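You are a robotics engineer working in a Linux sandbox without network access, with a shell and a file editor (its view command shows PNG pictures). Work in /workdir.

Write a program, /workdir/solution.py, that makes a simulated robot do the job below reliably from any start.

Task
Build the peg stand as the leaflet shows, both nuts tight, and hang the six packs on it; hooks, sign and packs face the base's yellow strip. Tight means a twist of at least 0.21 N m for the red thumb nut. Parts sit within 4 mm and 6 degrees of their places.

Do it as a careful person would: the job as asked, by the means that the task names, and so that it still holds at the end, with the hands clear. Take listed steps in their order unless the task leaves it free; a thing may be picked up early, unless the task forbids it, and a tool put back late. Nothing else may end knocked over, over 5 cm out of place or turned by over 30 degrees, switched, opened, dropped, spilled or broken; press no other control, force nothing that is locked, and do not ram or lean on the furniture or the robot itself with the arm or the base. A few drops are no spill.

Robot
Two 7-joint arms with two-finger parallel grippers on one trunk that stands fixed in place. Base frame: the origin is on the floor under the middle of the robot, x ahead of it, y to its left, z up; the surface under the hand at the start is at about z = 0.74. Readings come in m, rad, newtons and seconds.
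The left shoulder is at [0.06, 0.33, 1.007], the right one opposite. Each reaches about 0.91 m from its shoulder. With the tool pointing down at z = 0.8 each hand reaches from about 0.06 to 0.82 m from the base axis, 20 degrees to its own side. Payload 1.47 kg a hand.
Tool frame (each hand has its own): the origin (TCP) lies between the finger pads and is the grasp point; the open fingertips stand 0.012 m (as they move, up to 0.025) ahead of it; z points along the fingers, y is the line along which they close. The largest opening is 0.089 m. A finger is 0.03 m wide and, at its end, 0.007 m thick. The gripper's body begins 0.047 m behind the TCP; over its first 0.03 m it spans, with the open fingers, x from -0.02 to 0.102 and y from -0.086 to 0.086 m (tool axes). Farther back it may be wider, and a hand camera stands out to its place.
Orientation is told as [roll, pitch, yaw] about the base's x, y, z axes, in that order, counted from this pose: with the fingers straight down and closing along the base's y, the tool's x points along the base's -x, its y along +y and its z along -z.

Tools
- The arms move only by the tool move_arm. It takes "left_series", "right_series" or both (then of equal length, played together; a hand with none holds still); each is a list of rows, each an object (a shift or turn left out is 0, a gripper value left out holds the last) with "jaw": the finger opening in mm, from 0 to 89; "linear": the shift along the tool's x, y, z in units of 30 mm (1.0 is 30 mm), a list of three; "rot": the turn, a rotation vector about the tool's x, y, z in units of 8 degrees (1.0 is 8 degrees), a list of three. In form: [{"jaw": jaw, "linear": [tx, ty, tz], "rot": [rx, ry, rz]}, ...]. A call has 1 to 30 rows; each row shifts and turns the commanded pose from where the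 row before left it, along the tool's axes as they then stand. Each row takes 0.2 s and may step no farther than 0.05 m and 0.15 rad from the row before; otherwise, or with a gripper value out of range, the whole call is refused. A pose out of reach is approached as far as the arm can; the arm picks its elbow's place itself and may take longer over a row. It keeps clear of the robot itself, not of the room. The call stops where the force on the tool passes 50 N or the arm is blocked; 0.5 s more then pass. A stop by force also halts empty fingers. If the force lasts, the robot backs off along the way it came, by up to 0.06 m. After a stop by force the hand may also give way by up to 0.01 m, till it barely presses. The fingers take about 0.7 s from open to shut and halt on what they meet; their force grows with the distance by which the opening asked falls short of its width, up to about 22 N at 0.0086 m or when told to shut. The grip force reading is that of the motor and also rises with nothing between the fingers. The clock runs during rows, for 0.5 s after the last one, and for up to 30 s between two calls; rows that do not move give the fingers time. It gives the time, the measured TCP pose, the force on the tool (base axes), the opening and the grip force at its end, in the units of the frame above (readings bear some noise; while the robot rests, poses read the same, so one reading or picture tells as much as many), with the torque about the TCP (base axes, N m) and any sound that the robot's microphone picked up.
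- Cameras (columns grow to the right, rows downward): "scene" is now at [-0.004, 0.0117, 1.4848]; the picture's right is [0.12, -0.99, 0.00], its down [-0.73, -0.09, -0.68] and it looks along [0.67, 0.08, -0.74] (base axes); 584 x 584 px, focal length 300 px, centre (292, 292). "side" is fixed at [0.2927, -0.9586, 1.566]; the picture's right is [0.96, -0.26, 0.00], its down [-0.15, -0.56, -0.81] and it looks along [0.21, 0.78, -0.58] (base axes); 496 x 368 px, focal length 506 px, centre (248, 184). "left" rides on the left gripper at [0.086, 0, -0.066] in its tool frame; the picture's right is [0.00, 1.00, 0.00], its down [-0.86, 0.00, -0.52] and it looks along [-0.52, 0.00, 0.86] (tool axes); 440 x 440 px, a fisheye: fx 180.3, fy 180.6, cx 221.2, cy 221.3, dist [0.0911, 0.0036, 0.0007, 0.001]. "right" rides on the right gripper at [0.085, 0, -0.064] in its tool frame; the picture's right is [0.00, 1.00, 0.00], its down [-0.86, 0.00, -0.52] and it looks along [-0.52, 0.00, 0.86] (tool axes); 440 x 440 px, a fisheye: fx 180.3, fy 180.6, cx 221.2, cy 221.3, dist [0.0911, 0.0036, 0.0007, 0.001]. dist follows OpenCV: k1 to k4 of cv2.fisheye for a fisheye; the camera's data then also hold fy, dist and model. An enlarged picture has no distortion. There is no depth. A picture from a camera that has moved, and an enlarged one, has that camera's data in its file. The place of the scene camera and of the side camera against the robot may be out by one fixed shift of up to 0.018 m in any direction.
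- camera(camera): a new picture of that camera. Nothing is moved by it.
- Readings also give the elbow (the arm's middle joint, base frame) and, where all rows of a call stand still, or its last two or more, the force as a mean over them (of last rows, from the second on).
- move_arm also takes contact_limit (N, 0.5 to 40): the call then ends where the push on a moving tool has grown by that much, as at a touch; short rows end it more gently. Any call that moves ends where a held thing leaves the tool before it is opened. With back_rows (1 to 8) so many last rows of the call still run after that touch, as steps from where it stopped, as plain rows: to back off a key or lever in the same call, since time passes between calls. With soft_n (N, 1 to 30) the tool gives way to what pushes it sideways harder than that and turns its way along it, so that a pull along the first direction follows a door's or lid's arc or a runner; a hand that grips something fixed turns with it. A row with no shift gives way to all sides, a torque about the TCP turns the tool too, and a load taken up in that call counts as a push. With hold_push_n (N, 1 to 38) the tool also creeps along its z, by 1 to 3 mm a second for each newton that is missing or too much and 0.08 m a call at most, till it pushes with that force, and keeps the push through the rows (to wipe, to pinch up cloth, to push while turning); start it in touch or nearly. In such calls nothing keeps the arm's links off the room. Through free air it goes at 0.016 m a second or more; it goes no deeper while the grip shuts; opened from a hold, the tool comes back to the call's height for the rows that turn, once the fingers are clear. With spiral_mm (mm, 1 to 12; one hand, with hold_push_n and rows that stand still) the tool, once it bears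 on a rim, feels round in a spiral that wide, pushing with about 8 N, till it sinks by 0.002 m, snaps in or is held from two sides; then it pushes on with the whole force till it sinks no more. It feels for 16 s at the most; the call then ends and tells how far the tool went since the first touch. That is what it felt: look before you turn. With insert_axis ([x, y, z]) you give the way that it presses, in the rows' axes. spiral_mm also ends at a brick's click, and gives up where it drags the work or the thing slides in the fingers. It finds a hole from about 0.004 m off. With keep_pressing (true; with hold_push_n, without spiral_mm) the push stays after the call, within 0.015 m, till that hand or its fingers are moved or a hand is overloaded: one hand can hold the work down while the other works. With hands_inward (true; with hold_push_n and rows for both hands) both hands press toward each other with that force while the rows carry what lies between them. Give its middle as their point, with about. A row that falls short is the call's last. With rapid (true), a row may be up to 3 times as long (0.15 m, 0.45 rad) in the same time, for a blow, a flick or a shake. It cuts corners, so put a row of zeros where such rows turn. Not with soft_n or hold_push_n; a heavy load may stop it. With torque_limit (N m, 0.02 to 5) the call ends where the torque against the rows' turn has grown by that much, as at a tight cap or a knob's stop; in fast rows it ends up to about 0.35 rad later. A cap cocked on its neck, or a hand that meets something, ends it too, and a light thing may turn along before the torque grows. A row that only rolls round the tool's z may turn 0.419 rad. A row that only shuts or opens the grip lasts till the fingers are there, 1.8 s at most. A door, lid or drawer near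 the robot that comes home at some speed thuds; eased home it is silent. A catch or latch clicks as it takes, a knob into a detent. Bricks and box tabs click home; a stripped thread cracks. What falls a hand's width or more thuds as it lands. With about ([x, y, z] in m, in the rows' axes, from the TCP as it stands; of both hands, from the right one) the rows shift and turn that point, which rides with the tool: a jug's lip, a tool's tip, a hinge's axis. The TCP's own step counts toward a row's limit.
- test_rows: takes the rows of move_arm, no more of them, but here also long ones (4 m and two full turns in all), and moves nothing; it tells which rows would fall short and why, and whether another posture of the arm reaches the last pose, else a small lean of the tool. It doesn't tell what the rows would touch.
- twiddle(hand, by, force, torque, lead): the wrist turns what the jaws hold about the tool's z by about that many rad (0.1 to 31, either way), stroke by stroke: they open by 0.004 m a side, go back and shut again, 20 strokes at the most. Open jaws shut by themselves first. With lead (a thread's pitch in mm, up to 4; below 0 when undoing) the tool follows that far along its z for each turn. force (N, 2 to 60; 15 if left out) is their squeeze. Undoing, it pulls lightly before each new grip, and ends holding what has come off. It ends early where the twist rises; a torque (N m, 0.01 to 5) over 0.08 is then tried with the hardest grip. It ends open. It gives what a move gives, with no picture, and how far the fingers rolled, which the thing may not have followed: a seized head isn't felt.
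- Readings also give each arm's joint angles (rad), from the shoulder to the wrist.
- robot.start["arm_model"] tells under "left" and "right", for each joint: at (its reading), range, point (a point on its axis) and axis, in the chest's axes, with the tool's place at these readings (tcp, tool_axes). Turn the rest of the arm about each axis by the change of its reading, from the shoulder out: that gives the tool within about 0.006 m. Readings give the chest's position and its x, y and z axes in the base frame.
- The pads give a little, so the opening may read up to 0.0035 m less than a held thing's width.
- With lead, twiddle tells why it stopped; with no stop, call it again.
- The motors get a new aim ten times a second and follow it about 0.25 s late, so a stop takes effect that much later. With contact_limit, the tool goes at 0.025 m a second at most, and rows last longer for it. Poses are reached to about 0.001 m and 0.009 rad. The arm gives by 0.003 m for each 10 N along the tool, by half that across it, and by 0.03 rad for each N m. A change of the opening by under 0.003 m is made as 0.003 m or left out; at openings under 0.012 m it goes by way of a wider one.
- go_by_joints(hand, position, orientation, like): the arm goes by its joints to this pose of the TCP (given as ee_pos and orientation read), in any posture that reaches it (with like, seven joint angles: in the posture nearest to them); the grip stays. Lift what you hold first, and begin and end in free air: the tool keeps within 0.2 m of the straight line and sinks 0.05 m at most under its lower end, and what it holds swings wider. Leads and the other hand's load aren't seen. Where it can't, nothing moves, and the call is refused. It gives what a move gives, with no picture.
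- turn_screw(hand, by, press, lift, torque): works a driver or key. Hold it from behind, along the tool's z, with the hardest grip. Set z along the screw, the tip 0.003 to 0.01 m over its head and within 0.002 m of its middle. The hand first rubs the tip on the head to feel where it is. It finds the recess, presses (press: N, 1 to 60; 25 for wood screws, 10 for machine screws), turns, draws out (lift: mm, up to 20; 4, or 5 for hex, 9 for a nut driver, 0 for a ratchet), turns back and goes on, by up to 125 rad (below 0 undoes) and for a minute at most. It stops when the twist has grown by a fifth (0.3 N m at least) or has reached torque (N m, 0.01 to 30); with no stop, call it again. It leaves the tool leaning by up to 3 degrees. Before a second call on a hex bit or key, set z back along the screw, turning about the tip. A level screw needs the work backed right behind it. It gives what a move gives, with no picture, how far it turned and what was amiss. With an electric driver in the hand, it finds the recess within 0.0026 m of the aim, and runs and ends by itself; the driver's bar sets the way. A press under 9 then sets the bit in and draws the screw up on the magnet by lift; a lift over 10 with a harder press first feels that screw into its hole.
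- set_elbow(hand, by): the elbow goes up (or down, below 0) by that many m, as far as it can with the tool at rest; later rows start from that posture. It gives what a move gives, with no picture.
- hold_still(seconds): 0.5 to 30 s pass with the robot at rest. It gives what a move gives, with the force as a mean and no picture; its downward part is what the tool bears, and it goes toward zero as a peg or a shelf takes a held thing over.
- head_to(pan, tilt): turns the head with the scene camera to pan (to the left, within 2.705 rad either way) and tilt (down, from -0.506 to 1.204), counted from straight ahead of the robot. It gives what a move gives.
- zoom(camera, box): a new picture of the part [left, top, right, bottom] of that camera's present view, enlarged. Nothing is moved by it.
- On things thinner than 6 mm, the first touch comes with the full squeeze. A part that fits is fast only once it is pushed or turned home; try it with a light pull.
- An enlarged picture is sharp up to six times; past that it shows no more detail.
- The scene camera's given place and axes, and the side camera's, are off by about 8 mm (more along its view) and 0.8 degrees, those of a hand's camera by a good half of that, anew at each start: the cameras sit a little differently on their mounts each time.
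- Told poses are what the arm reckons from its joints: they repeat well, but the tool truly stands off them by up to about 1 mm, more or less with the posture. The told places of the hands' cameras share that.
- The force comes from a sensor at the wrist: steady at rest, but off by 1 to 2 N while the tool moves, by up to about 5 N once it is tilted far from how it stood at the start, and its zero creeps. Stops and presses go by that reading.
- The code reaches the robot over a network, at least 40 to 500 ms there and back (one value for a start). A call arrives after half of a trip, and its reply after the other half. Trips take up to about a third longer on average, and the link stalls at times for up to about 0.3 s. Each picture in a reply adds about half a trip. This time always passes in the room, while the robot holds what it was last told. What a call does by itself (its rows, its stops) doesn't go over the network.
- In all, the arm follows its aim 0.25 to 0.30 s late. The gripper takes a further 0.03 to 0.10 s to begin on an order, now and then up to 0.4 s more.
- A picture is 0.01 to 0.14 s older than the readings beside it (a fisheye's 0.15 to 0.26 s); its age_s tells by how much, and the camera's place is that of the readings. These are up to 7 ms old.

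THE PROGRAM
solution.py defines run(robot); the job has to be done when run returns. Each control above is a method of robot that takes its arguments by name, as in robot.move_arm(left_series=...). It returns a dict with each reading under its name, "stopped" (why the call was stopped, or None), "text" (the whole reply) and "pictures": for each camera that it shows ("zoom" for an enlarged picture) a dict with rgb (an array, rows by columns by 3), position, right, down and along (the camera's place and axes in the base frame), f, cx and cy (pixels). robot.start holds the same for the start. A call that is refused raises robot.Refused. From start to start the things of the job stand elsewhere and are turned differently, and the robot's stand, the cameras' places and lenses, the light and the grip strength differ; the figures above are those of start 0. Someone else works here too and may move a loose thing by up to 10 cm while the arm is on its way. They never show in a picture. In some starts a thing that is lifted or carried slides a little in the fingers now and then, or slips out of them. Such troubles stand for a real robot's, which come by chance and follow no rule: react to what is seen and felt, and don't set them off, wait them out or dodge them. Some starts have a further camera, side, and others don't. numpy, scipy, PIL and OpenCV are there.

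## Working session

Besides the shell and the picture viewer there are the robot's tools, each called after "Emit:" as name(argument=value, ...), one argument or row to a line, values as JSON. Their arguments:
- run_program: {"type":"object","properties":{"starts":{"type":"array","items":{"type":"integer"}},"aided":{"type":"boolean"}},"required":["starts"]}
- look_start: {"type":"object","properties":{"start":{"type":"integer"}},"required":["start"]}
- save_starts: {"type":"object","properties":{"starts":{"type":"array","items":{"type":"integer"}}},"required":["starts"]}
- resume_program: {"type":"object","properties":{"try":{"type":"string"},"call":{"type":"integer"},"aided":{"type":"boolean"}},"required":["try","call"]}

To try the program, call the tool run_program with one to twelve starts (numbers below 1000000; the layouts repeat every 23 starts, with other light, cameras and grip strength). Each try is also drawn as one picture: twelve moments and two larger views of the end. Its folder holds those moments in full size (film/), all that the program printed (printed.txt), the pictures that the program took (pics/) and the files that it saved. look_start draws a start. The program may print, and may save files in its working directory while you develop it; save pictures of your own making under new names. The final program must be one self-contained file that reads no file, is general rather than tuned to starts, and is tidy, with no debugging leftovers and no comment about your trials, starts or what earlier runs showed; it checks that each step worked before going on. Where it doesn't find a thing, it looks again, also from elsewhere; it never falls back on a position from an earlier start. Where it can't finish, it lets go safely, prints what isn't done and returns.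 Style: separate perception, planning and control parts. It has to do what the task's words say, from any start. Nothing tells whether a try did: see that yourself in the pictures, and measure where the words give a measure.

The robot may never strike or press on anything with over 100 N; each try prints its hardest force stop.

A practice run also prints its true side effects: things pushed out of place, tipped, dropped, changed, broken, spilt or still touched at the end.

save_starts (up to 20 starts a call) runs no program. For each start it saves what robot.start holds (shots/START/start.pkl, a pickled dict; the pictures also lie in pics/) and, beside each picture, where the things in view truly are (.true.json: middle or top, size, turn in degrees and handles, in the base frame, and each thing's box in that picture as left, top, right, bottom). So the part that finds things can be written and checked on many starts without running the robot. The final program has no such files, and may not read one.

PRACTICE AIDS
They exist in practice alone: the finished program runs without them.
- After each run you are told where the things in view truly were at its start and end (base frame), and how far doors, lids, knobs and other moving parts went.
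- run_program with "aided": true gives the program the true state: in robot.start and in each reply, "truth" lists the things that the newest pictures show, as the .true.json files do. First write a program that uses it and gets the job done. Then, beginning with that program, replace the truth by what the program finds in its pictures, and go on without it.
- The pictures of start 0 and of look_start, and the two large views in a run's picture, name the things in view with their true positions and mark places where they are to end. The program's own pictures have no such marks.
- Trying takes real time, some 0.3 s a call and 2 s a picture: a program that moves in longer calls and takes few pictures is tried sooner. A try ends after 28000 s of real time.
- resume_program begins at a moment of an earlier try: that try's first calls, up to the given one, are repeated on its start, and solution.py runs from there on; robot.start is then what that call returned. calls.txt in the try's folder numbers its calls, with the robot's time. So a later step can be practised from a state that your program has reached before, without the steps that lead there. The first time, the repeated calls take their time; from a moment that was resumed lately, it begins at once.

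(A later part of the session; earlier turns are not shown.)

View /tmp/a.png

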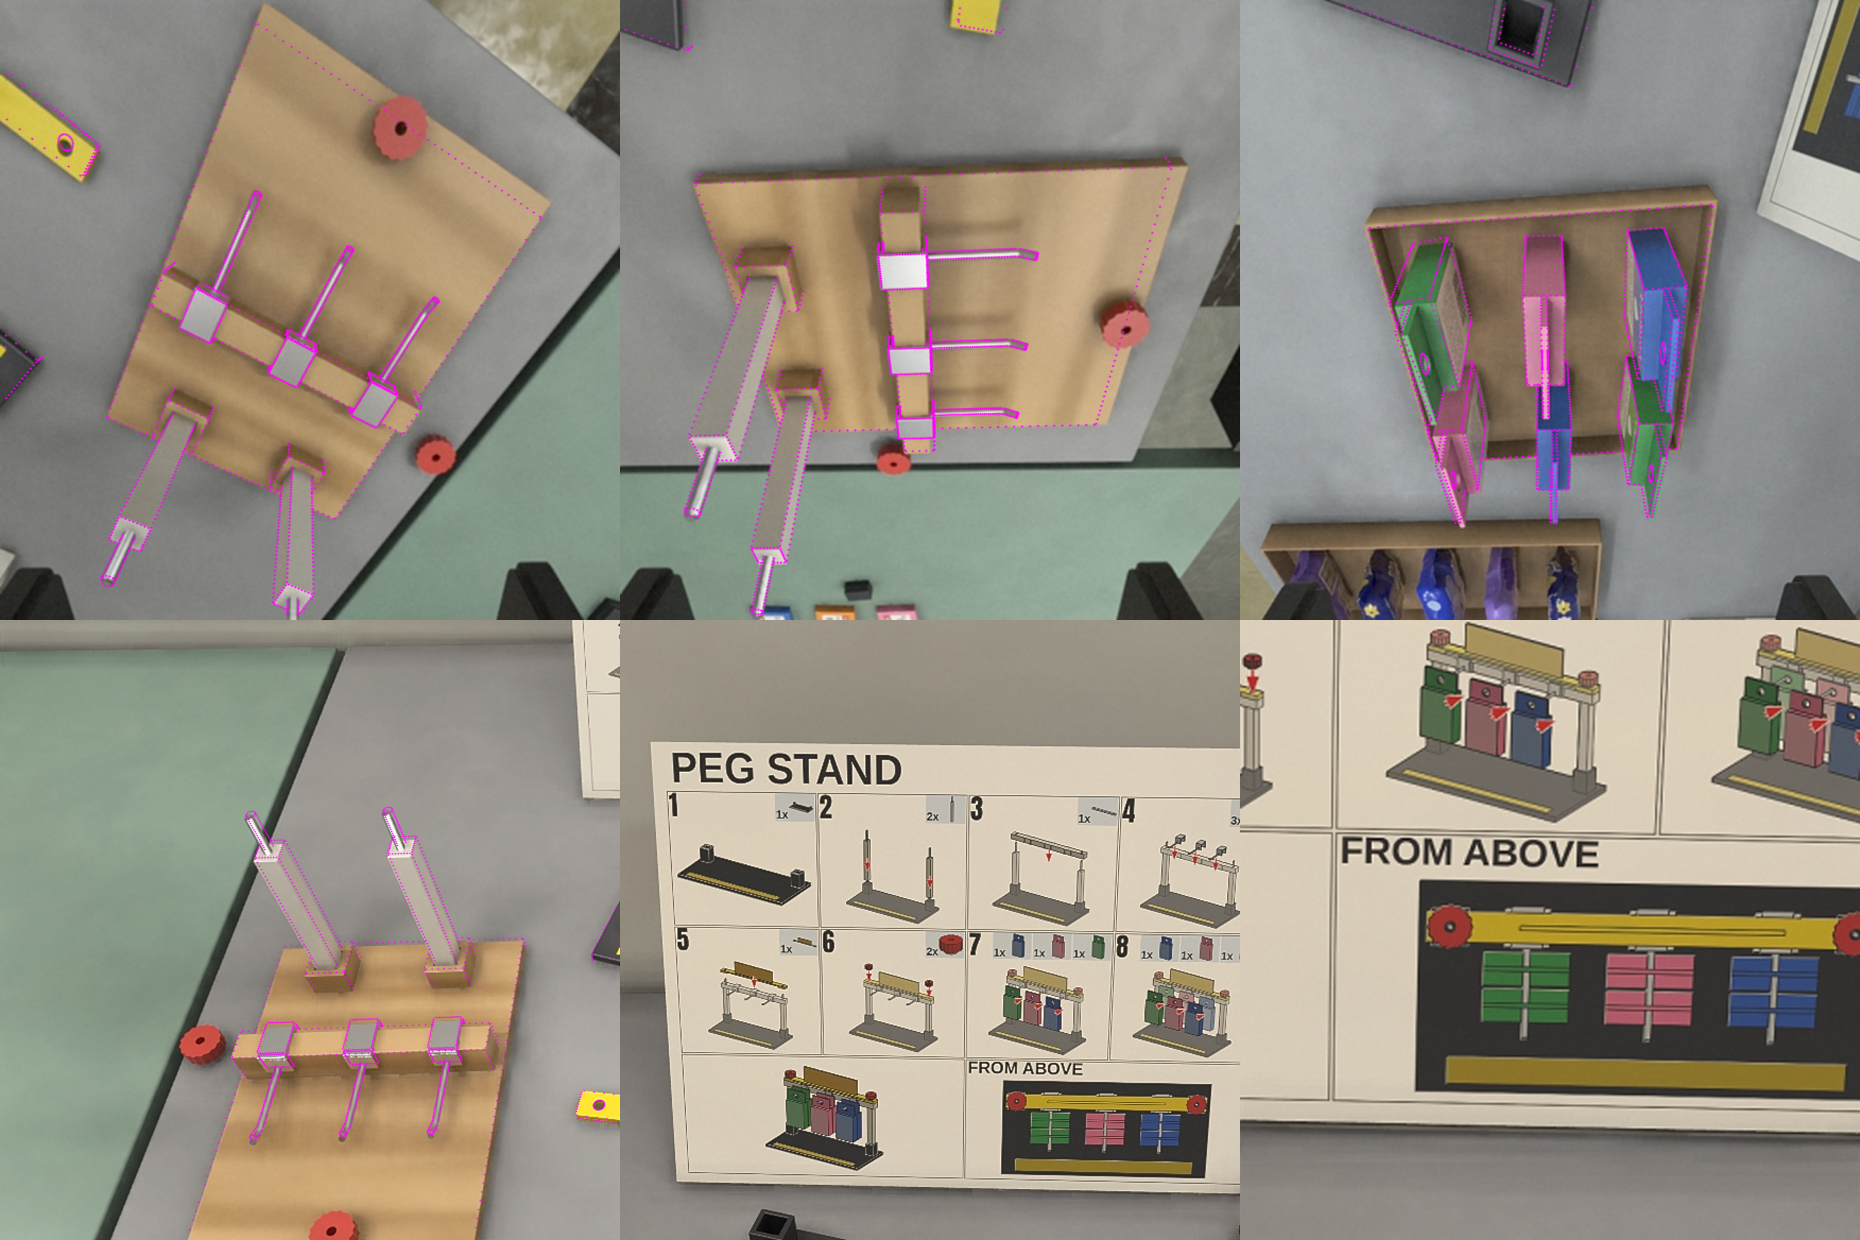

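```bash
cd /workdir && ls -la . src dev runs && cat src/a_geometry.py
```

```text
.:
total 48
drwxr-xr-x  8 agent agent 4096 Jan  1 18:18 .
drwxr-xr-x 22 root  root  4096 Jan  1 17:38 ..
drwxr-xr-x  2 agent agent 4096 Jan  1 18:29 dev
-rw-r--r--  1 agent agent  641 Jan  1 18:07 mont.py
drwxr-xr-x  2 agent agent 4096 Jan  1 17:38 pics
drwxr-xr-x  8 agent agent 4096 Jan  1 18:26 runs
drwxr-xr-x 29 agent agent 4096 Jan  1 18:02 shots
-rw-r--r--  1 agent agent 7486 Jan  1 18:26 solution.py
drwxr-xr-x  2 agent agent 4096 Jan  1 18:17 src
drwxr-xr-x  3 agent agent 4096 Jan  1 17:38 start0

dev:
total 68
drwxr-xr-x 2 agent agent 4096 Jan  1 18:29 .
drwxr-xr-x 8 agent agent 4096 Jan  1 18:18 ..
-rw-r--r-- 1 agent agent 5014 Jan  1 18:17 dimfit.py
-rw-r--r-- 1 agent agent 1693 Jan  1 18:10 e1.py
-rw-r--r-- 1 agent agent 2546 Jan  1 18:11 e2.py
-rw-r--r-- 1 agent agent 1857 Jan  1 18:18 e3.py
-rw-r--r-- 1 agent agent 1937 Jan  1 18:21 e4.py
-rw-r--r-- 1 agent agent 2416 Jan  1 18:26 e5.py
-rw-r--r-- 1 agent agent 1096 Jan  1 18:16 m1.py
-rw-r--r-- 1 agent agent 2431 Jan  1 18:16 m2.py
-rw-r--r-- 1 agent agent  978 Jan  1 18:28 m3.py
-rw-r--r-- 1 agent agent 2897 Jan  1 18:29 m4.py
-rw-r--r-- 1 agent agent 1232 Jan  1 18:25 maps.py
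-rw-r--r-- 1 agent agent 1064 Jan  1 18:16 viz.py
-rw-r--r-- 1 agent agent 5070 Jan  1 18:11 xlib.py

runs:
total 32
drwxr-xr-x 8 agent agent 4096 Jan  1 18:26 .
drwxr-xr-x 8 agent agent 4096 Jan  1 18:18 ..
drwxr-xr-x 4 agent agent 4096 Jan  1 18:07 003_start0
drwxr-xr-x 4 agent agent 4096 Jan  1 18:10 004_start0
drwxr-xr-x 4 agent agent 4096 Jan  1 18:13 005_start0
drwxr-xr-x 4 agent agent 4096 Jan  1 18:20 006_start0
drwxr-xr-x 4 agent agent 4096 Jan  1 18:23 007_start16
drwxr-xr-x 4 agent agent 4096 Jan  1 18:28 008_start16

src:
total 28
drwxr-xr-x 2 agent agent 4096 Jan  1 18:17 .
drwxr-xr-x 8 agent agent 4096 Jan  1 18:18 ..
-rw-r--r-- 1 agent agent 5131 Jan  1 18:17 a_geometry.py
-rw-r--r-- 1 agent agent 8502 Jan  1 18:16 c_vision.py
"""Builds the peg stand from its leaflet and hangs the six packs on it.

Layout: geometry and part models, perception, planning, control, and the job itself.
Part frames: x to the right as seen from the front, y to the back, z up.
"""
import itertools
import math

import cv2
import numpy as np
from scipy.spatial.transform import Rotation

# ---------------------------------------------------------------------------
# Geometry
# ---------------------------------------------------------------------------

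MM = 0.001
DEG = math.pi / 180
EX, EY, EZ = np.eye(3)
FINGERS_DOWN = np.diag([-1.0, 1.0, -1.0])


def unit(v):
    return np.asarray(v, float) / np.linalg.norm(v)


def turn(rotvec):
    return Rotation.from_rotvec(rotvec).as_matrix()


def rotvec(matrix):
    return Rotation.from_matrix(matrix[:3, :3]).as_rotvec()


def frame(position=(0, 0, 0), axes=None):
    pose = np.eye(4)
    pose[:3, 3] = position
    if axes is not None:
        pose[:3, :3] = axes
    return pose


def flat(x, y, z, yaw=0.0):
    return frame((x, y, z), turn(yaw * EZ))


def shift(x=0.0, y=0.0, z=0.0):
    return frame((x, y, z))


def spin(axis, angle):
    return frame(axes=turn(np.asarray(axis, float) * angle))


def inverse(pose):
    return frame(-pose[:3, :3].T @ pose[:3, 3], pose[:3, :3].T)


def apply(pose, points):
    return np.asarray(points, float) @ pose[:3, :3].T + pose[:3, 3]


def moved(pose, offset):
    """The pose shifted by an offset in base axes."""
    return frame(pose[:3, 3] + offset, pose[:3, :3])


def nudged(pose, twist):
    """The pose shifted and turned by a twist in its own axes."""
    return pose @ frame(twist[:3], turn(twist[3:]))


def twist_between(a, b):
    step = inverse(a) @ b
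    return np.r_[step[:3, 3], rotvec(step)]


def gap(a, b):
    """Distance and angle between two poses."""
    twist = twist_between(a, b)
    return np.linalg.norm(twist[:3]), np.linalg.norm(twist[3:])


def blend(a, b, share):
    return frame(a[:3, 3] + share * (b[:3, 3] - a[:3, 3]),
                 a[:3, :3] @ turn(share * twist_between(a, b)[3:]))


def yaw_of(pose):
    return math.atan2(pose[1, 0], pose[0, 0])


def lean_of(pose):
    return math.acos(np.clip(pose[2, 2], -1, 1))


def wrap(angle):
    return (angle + math.pi) % (2 * math.pi) - math.pi


def tool_axes(yaw=0.0, pitch=0.0, roll=0.0):
    """Fingers down at this yaw; a positive pitch points them away from the hand camera's side."""
    return turn(yaw * EZ) @ turn(-pitch * EY) @ turn(roll * EX) @ FINGERS_DOWN


class Shape:
    """A part's solid boxes and its visible edges, sampled as points. Given in mm, kept in m."""

    def __init__(self, pitch=2.0):
        self.pitch = pitch
        self.points = np.zeros((0, 3))
        self.tangents = np.zeros((0, 3))
        self.radii = np.zeros(0)
        self.labels = np.zeros(0, dtype=object)
        self.solids = np.zeros((0, 2, 3))

    def _add(self, points, tangents, label, radius=0.0):
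        count = len(points)
        self.points = np.vstack([self.points, points * MM])
        self.tangents = np.vstack([self.tangents, np.broadcast_to(tangents, (count, 3))])
        self.radii = np.r_[self.radii, np.full(count, radius * MM)]
        self.labels = np.r_[self.labels, np.full(count, label, dtype=object)]

    def line(self, a, b, label='', radius=0.0):
        a, b = np.array(a, float), np.array(b, float)
        length = np.linalg.norm(b - a)
        if length > 4.3:
            count = int(np.clip(length / self.pitch + 0.3, 2, 40))
            along = np.linspace(1.2 / length, 1 - 1.2 / length, count)
            self._add(a + along[:, None] * (b - a), unit(b - a), label, radius)

    def loop(self, corners, label=''):
        for a, b in zip(corners, corners[1:] + corners[:1]):
            self.line(a, b, label)

    def rectangle(self, xs, ys, z, label=''):
        self.loop([(xs[i], ys[j], z) for i, j in ((0, 0), (1, 0), (1, 1), (0, 1))], label)

    def rod(self, a, b, radius, label=''):
        for side in (-radius, radius):
            self.line(a, b, label, side)

    def circle(self, centre, axis, radius, label='', count=24):
        u = unit(np.cross(axis, EX if abs(axis[0]) < 0.9 else EY))
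        v = np.cross(unit(axis), u)
        angle = np.arange(count)[:, None] * 2 * math.pi / count
        self._add(centre + radius * (np.cos(angle) * u + np.sin(angle) * v),
                  np.cos(angle) * v - np.sin(angle) * u, label)

    def solid(self, xs, ys, zs):
        self.solids = np.vstack([self.solids, [np.sort([xs, ys, zs]).T * MM]])

    def box(self, xs, ys, zs, label='', foot=True):
        self.solid(xs, ys, zs)
        for z in zs if foot else zs[1:]:
            self.rectangle(xs, ys, z, label)
        for x, y in itertools.product(xs, ys):
            self.line((x, y, zs[0]), (x, y, zs[1]), label)


class Body:
    """A shape at a pose in the base frame."""

    def __init__(self, kind, shape, pose):
        self.kind, self.shape, self.pose = kind, shape, pose

    def at(self, pose):
        return Body(self.kind, self.shape, pose)

    @property
    def position(self):
        return self.pose[:3, 3]
```

```bash
cd /workdir && cat src/c_vision.py && cat dev/xlib.py && cat dev/viz.py && cat dev/maps.py
```

```text
# ---------------------------------------------------------------------------
# Perception: pictures and fitting of shapes to their edges
# ---------------------------------------------------------------------------

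class View:
    """One pinhole picture. `mounts` maps each camera to the correction of its told pose."""

    def __init__(self, camera, picture, mounts, screens=()):
        self.camera, self.mounts, self.screens = camera, mounts, list(screens)
        self.rgb = np.asarray(picture['rgb'], np.uint8)
        self.smooth = cv2.GaussianBlur(self.rgb.astype(np.float32), (0, 0), 0.8)
        axes = np.column_stack([picture[k] for k in ('right', 'down', 'along')])
        self.told = frame(picture['position'], turn(rotvec(axes)))
        self.f = picture['f']
        self.centre = np.array([picture['cx'], picture['cy']]) - 0.5
        self.size = np.array(self.rgb.shape[1::-1])

    @property
    def pose(self):
        return self.told @ self.mounts[self.camera]

    def project(self, points):
        local = apply(inverse(self.pose), points)
        return self.f * local[..., :2] / np.maximum(local[..., 2:], 1e-3) + self.centre

    def rays(self, pixels):
        plane = (np.asarray(pixels, float) - self.centre) / self.f
        return np.concatenate([plane, np.ones_like(plane[..., :1])], -1) @ self.pose[:3, :3].T

    def on_level(self, pixels, z):
        rays, eye = self.rays(pixels), self.pose[:3, 3]
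        return eye + rays * (z - eye[2]) / np.minimum(rays[..., 2:], -1e-3)

    def shows(self, pixels, margin=2):
        return np.all((pixels >= margin) & (pixels < self.size - 1 - margin), -1)

    def sample(self, pixels, image=None):
        image = self.smooth if image is None else image
        listed = pixels.reshape(-1, 2).astype(np.float32)
        padded = np.vstack([listed, np.zeros((-len(listed) % 256 + 256, 2), np.float32)])
        values = cv2.remap(image, padded.reshape(-1, 256, 2), None, cv2.INTER_LINEAR,
                           borderMode=cv2.BORDER_REPLICATE)
        values = values.reshape((-1,) + image.shape[2:])[:len(listed)]
        return values.reshape(pixels.shape[:-1] + image.shape[2:])


def hidden(points, eye, bodies, grow):
    """Which points have one of the bodies between them and the eye."""
    blocked = np.zeros(len(points), bool)
    for body in bodies:
        to_local = inverse(body.pose)
        start = apply(to_local, points)[:, None]
        way = apply(to_local, eye) - start
        way[np.abs(way) < 1e-9] = 1e-9
        near = (body.shape.solids[:, 0] - grow - start) / way
        far = (body.shape.solids[:, 1] + grow - start) / way
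        enter, leave = np.minimum(near, far).max(2), np.maximum(near, far).min(2)
        blocked |= ((enter < leave) & (leave > 0) & (enter < 1)).any(1)
    return blocked


class Outline:
    """The edge points of a body that a view should show, with their normals in the picture."""

    def __init__(self, body, view, others=(), margin=3):
        shape, eye = body.shape, view.pose[:3, 3]
        sideways = np.cross(shape.tangents, apply(inverse(body.pose), eye) - shape.points)
        sideways /= np.linalg.norm(sideways, axis=1, keepdims=True) + 1e-12
        local = shape.points + shape.radii[:, None] * sideways
        world = apply(body.pose, local)
        pixels = view.project(world)
        depth = (world - eye) @ view.pose[:3, 2]
        along = view.project(apply(body.pose, local + 0.1 * MM * shape.tangents)) - pixels
        length = np.linalg.norm(along, axis=1) + 1e-12
        keep = np.flatnonzero(view.shows(pixels, margin) & (depth > 0.02)
                              & (length * depth / view.f > 0.025 * MM))
        keep = keep[~hidden(world[keep], eye, [body], -0.2 * MM)]
        keep = keep[~hidden(world[keep], eye, others, -0.3 * MM)]
        keep = keep[~hidden(world[keep], eye, view.screens, 0.0)]
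        self.view, self.index = view, keep
        self.local, self.pixels, self.depth = local[keep], pixels[keep], depth[keep]
        self.normals = along[keep][:, ::-1] * (1, -1) / length[keep, None]
        self.labels = shape.labels[keep]

    def find_edges(self, reach):
        """Offset along each normal to the likeliest edge within reach (px), and its clarity."""
        span = int(math.ceil(reach)) + 2
        steps = np.arange(-span, span + 1.0)
        lanes = self.normals[:, ::-1] * (1, -1)
        spots = self.pixels[:, None] + steps[None, :, None] * self.normals[:, None]
        colour = sum(self.view.sample(spots + k * lanes[:, None]) for k in (-1.5, 0, 1.5)) / 3
        slope = np.linalg.norm(colour[:, 2:] - colour[:, :-2], axis=2)
        clarity = slope / (slope + 6 + 0.1 * colour[:, 1:-1].mean(2))
        peak = (slope[:, 1:-1] >= slope[:, :-2]) & (slope[:, 1:-1] > slope[:, 2:])
        merit = peak * clarity[:, 1:-1] ** 2 * np.exp(-(steps[2:-2] / (reach + 0.5)) ** 2)
        best, rows = merit.argmax(1) + 1, np.arange(len(spots))
        low, top, high = (slope[rows, best + k] for k in (-1, 0, 1))
        offset = steps[best + 1] + np.clip(0.5 * (high - low) / (2 * top - low - high + 1e-6), -1, 1)
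        return offset, np.clip((clarity[rows, best] - 0.3) / 0.4, 0, 1) * (merit.max(1) > 0)


ON_TABLE = np.array([20 * MM, 20 * MM, 0.01 * MM, 0.01 * DEG, 0.01 * DEG, 15 * DEG])
UPRIGHT = np.array([20 * MM, 20 * MM, 3 * MM, 0.01 * DEG, 0.01 * DEG, 15 * DEG])
LOOSE = np.array([20 * MM] * 3 + [15 * DEG] * 3)
FIXED = np.full(6, 1e-6)
MOUNT_ERROR = np.array([5 * MM] * 3 + [0.6 * DEG] * 3)


def fit(bodies, views, freedom, others=(), cameras=(), reach=(3, 2, 1.2, 0.8, 0.5, 0.5)):
    """Moves the bodies (and the mounts of the named cameras) until their edges match the views.

    `freedom` is how far each pose may be off, along and about its own axes; `reach` is how far
    the edges are sought in each round, in mm. Gives the share of each body's edges that was found.
    """
    cameras = list(cameras)
    mounts = views[0].mounts
    begun = [body.pose for body in bodies] + [np.eye(4)] * len(cameras)
    slack = np.r_[np.broadcast_to(freedom, (len(bodies), 6)).ravel(), np.tile(MOUNT_ERROR, len(cameras))]
    support = np.zeros((len(bodies), 2))
    for metres in np.array(reach) * MM:
        poses = [body.pose for body in bodies] + [mounts[name] for name in cameras]
        drift = np.concatenate([twist_between(a, b) for a, b in zip(begun, poses)])
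        blocks = []
        support[:] = 0
        for (i, body), view in itertools.product(enumerate(bodies), views):
            line = Outline(body, view, [b for b in list(bodies) + list(others) if b is not body])
            if len(line.index) < 4:
                continue
            scale = view.f / np.median(line.depth)
            pixels = max(metres * scale, 1.5)
            offset, clarity = line.find_edges(pixels)
            to_camera = inverse(view.pose) @ body.pose
            seen = apply(to_camera, line.local)
            pull = np.c_[line.normals, -(line.normals * seen[:, :2]).sum(1) / seen[:, 2]] * view.f / seen[:, 2:]
            jacobian = np.zeros((len(seen), len(slack)))
            own = pull @ to_camera[:3, :3]
            jacobian[:, 6 * i:6 * i + 6] = np.c_[own, np.cross(line.local, own)]
            if view.camera in cameras:
                k = 6 * (len(bodies) + cameras.index(view.camera))
                jacobian[:, k:k + 6] = -np.c_[pull, np.cross(seen, pull)]
            weight = clarity / (0.25 + (0.15 * MM * scale) ** 2) * min(1.0, 40 / len(seen))
            blocks.append((jacobian, offset, weight, np.full(len(seen), max(pixels / 3, 0.6))))
            support[i] += ((clarity > 0.25) & (np.abs(offset) < max(1.3, 0.5 * MM * scale))).sum(), len(seen)
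        if not blocks:
            break
        jacobian, offset, weight, spread = (np.concatenate(part) for part in zip(*blocks))
        step = np.zeros(len(slack))
        for widen in (2.0, 1.4, 1.0, 1.0):
            robust = weight / (1 + ((offset - jacobian @ step) / (widen * spread)) ** 2) ** 2
            scaled = jacobian * slack
            normal = scaled.T @ (scaled * robust[:, None]) + np.eye(len(slack))
            step = slack * np.linalg.solve(normal, scaled.T @ (robust * offset) - drift / slack)
        for i, body in enumerate(bodies):
            body.pose = nudged(body.pose, step[6 * i:6 * i + 6])
        for k, name in enumerate(cameras, len(bodies)):
            mounts[name] = nudged(mounts[name], step[6 * k:6 * k + 6])
    return support[:, 0] / np.maximum(support[:, 1], 12)

import math, pickle, json
import numpy as np, cv2
from scipy.spatial.transform import Rotation as Rot
np.set_printoptions(precision=4, suppress=True, linewidth=200)
R0 = np.diag([-1., 1., -1.])
def rpy(r, p, y): return Rot.from_euler('xyz', [r, p, y]).as_matrix() @ R0
def ori(yaw=0., tilt=0., roll=0.):
    return rpy(math.radians(roll), -math.radians(tilt), math.radians(yaw))
class X:
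    def __init__(s, robot):
        s.r = robot; s.last = robot.start; s.log = []; s.n = 0
    def pose(s, h):
        return np.array(s.last[h + '_ee_pos']), rpy(*s.last[h + '_orientation'])
    def rows(s, p0, Ra, p1, Rb, step=0.045, ang=0.14, jaw=None):
        rv = Rot.from_matrix(Ra.T @ Rb).as_rotvec()
        n = max(1, math.ceil(np.linalg.norm(p1 - p0) / step), math.ceil(np.linalg.norm(rv) / ang))
        out = []
        for i in range(n):
            Ri = Ra @ Rot.from_rotvec(rv * i / n).as_matrix()
            row = {'linear': (Ri.T @ (p1 - p0) / n / 0.03).tolist(), 'rot': (rv / n / math.radians(8)).tolist()}
            if jaw is not None: row['jaw'] = jaw
            out.append(row)
        return out
    def move(s, h, p=None, R=None, step=0.045, ang=0.14, jaw=None, still=0, quiet=False, **kw):
        p0, Ra = s.pose(h)
        p = p0 if p is None else np.array(p, float); R = Ra if R is None else R
        rows = s.rows(p0, Ra, p, R, step, ang, jaw) + [{}] * still
        for i in range(0, len(rows), 30):
            s.last = s.r.move_arm(**{h + '_series': rows[i:i + 30]}, **kw)
            if s.last['stopped']: break
        q, Q = s.pose(h)
        if not quiet: print('move', h, p, 'err mm', (q - p) * 1000, 'deg', np.degrees(Rot.from_matrix(Q @ R.T).as_rotvec()).round(2), s.last['stopped'], 'F', s.last[h + '_wrist_force'], 'w', s.last[h + '_grip_width'], 'q', s.last[h + '_joint angles'])
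        return s.last
    def rel(s, h, d, **kw):
        return s.move(h, s.pose(h)[0] + np.array(d), **kw)
    def jaw(s, h, mm):
        s.last = s.r.move_arm(**{h + '_series': [{'jaw': mm}]})
        print('jaw', h, mm, s.last[h + '_grip_width'], s.last[h + '_finger_force'], 'F', s.last[h + '_wrist_force'], s.last['stopped'])
    def joints(s, h, p, R, like=None):
        e = Rot.from_matrix(R @ R0).as_euler('xyz')
        kw = {} if like is None else {'like': list(map(float, like))}
        s.last = s.r.go_by_joints(hand=h, position=list(map(float, p)), orientation=e.tolist(), **kw)
        q, Q = s.pose(h)
        print('joints', h, p, 'err mm', (q - p) * 1000, 'deg', np.degrees(Rot.from_matrix(Q @ R.T).as_rotvec()).round(2), s.last['stopped'], 'q', s.last[h + '_joint angles'])
    def keep(s, name, r, key):
        p = dict(r['pictures'][key]); p['name'] = name
        p['state'] = {k: v for k, v in s.last.items() if k not in ('pictures', 'text', 'arm_model', 'truth')}
        p['truth'] = r.get('truth')
        cv2.imwrite(name + '.png', p['rgb'][..., ::-1])
        pickle.dump(p, open(name + '.pkl', 'wb'))
        return p
    def cam(s, c, name): return s.keep(name, s.r.camera(camera=c), c)
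    def zoom(s, c, box, name): return s.keep(name, s.r.zoom(camera=c, box=[float(b) for b in box]), 'zoom')

def unit(v): return np.asarray(v, float) / np.linalg.norm(v)
def rot(v): return Rot.from_rotvec(v).as_matrix()
class Kin:
    def __init__(s, start, h):
        m = start['arm_model'][h]; c = np.array(start['chest position'])
        s.at = np.array(m['at']); s.lo, s.hi = np.array(m['range']).T
        s.pt = np.array(m['point']) + c; s.ax = np.array([unit(a) for a in m['axis']])
        s.tcp = np.array(m['tcp']) + c
        s.R = Rot.from_matrix(np.array(m['tool_axes']).T).as_matrix()
    def fk(s, q):
        R = np.eye(3); t = np.zeros(3); P = []; A = []
        Rs = rot(s.ax * (q - s.at)[:, None])
        for i in range(7):
            P.append(R @ s.pt[i] + t); A.append(R @ s.ax[i])
            t = R @ (s.pt[i] - Rs[i] @ s.pt[i]) + t; R = R @ Rs[i]
        return R @ s.tcp + t, R @ s.R, np.array(P), np.array(A)
    def ik(s, p, R, q):
        q = np.array(q, float)
        for it in range(60):
            t, Q, P, A = s.fk(q)
            e = np.r_[p - t, 0.3 * Rot.from_matrix(R @ Q.T).as_rotvec()]
            if np.linalg.norm(e) < 2e-4: return q
            J = np.vstack([np.cross(A, t - P).T, 0.3 * A.T])
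            dq = J.T @ np.linalg.solve(J @ J.T + 1e-4 * np.eye(6), e)
            q = np.clip(q + dq * min(1, 0.4 / np.abs(dq).max()), s.lo + .05, s.hi - .05)
        return None
CAMP = np.array([0.086, 0, -0.066]); CAMA = unit([-0.517, 0, 0.856])
def aim(target, dist, yaw, tilt, off=(0, 0)):
    """tool pose such that target is seen dist away, off = (right, up) tangent in picture"""
    R = ori(yaw, tilt); down = np.array([-0.856, 0, -0.517])
    d = unit(CAMA + off[0] * np.array([0, 1, 0]) - off[1] * down)
    return np.array(target) - R @ (CAMP + dist * d), R
def boxat(off, half):
    th = math.atan(math.hypot(*off)); r = 180.3 * th * (1 + .0911 * th * th) / max(1e-9, math.hypot(*off))
    u, v = 221 + r * off[0], 221 - r * off[1]
    return [u - half, v - half, u + half, v + half]
import pickle, numpy as np, cv2
def load(path, mounts, cam=None):
    p = pickle.load(open(path + '.pkl', 'rb'))
    if cam is None:
        st = p['state']
        cam = min(('left', 'right'), key=lambda h: np.linalg.norm(np.array(st[h + '_ee_pos']) - p['position']))
        if p['position'][2] > 1.4: cam = 'scene'
    v = View(cam, p, mounts); v.state = p['state']; v.truth = p.get('truth')
    return v
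def draw(v, bodies, k=2, gamma=1.0, crop=None):
    im = (255 * (v.rgb[..., ::-1] / 255.) ** gamma).astype(np.uint8)
    im = cv2.resize(im, None, fx=k, fy=k, interpolation=cv2.INTER_CUBIC)
    for b in bodies:
        o = Outline(b, v, [c for c in bodies if c is not b])
        for p in o.pixels:
            cv2.circle(im, tuple(int(round(((c + .5) * k - .5) * 16)) for c in p), 14 if k > 1 else 8, (255, 0, 255), -1, cv2.LINE_AA, 4)
    return im
def show(p): return '%s yaw %.2f lean %.2f' % ((p[:3, 3] * 1000).round(2), yaw_of(p) / DEG, lean_of(p) / DEG)
def showm(p): return '%s mm %s deg' % ((p[:3, 3] * 1000).round(2), (rotvec(p) / DEG).round(3))
exec(open('/workdir/dev/dimfit.py').read())
import json,glob
def truth(s):
    T={}
    for f in glob.glob(f'/workdir/shots/{s}/pics/*.true.json'):
        for t in json.load(open(f))['things']: T[(t['name'],tuple(t['centre']))]=t
    return list(T.values())
if __name__=='__main__':
  ims=[]
  for s in range(23):
    d=pickle.load(open(f'/workdir/shots/{s}/start.pkl','rb')); M={'scene':np.eye(4)}
    v=View('scene',d['pictures']['scene'],M)
    k=380; xs=1.0-np.arange(int(.82*k))/k; ys=.62-np.arange(int(1.2*k))/k
    G=np.stack([*np.meshgrid(xs,ys,indexing='ij'),np.full((len(xs),len(ys)),.74)],-1)
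    im=np.ascontiguousarray(v.sample(v.project(G),v.rgb)[...,::-1])
    px=lambda p:(int((.62-p[1])*k),int((1.0-p[0])*k))
    for t in truth(s):
        P=flat(*t['centre'],t['yaw']*DEG); a,b=np.array(t['size'][:2])/2
        cv2.polylines(im,[np.array([px(p) for p in apply(P,[(a,b,0),(-a,b,0),(-a,-b,0),(a,-b,0)])])],True,(255,0,255),1)
    cv2.circle(im,px((.06,.33)),int(.68*k),(0,255,0),1); cv2.circle(im,px((.06,-.33)),int(.68*k),(255,255,0),1)
    for x in(.3,.4,.5,.6,.7,.8): cv2.line(im,px((x,.62)),px((x,.6)),(0,0,255),2)
    cv2.putText(im,str(s),(15,25),0,.8,(0,0,255),2); ims.append(im)
  mont('/tmp/a.png',ims,4)
```

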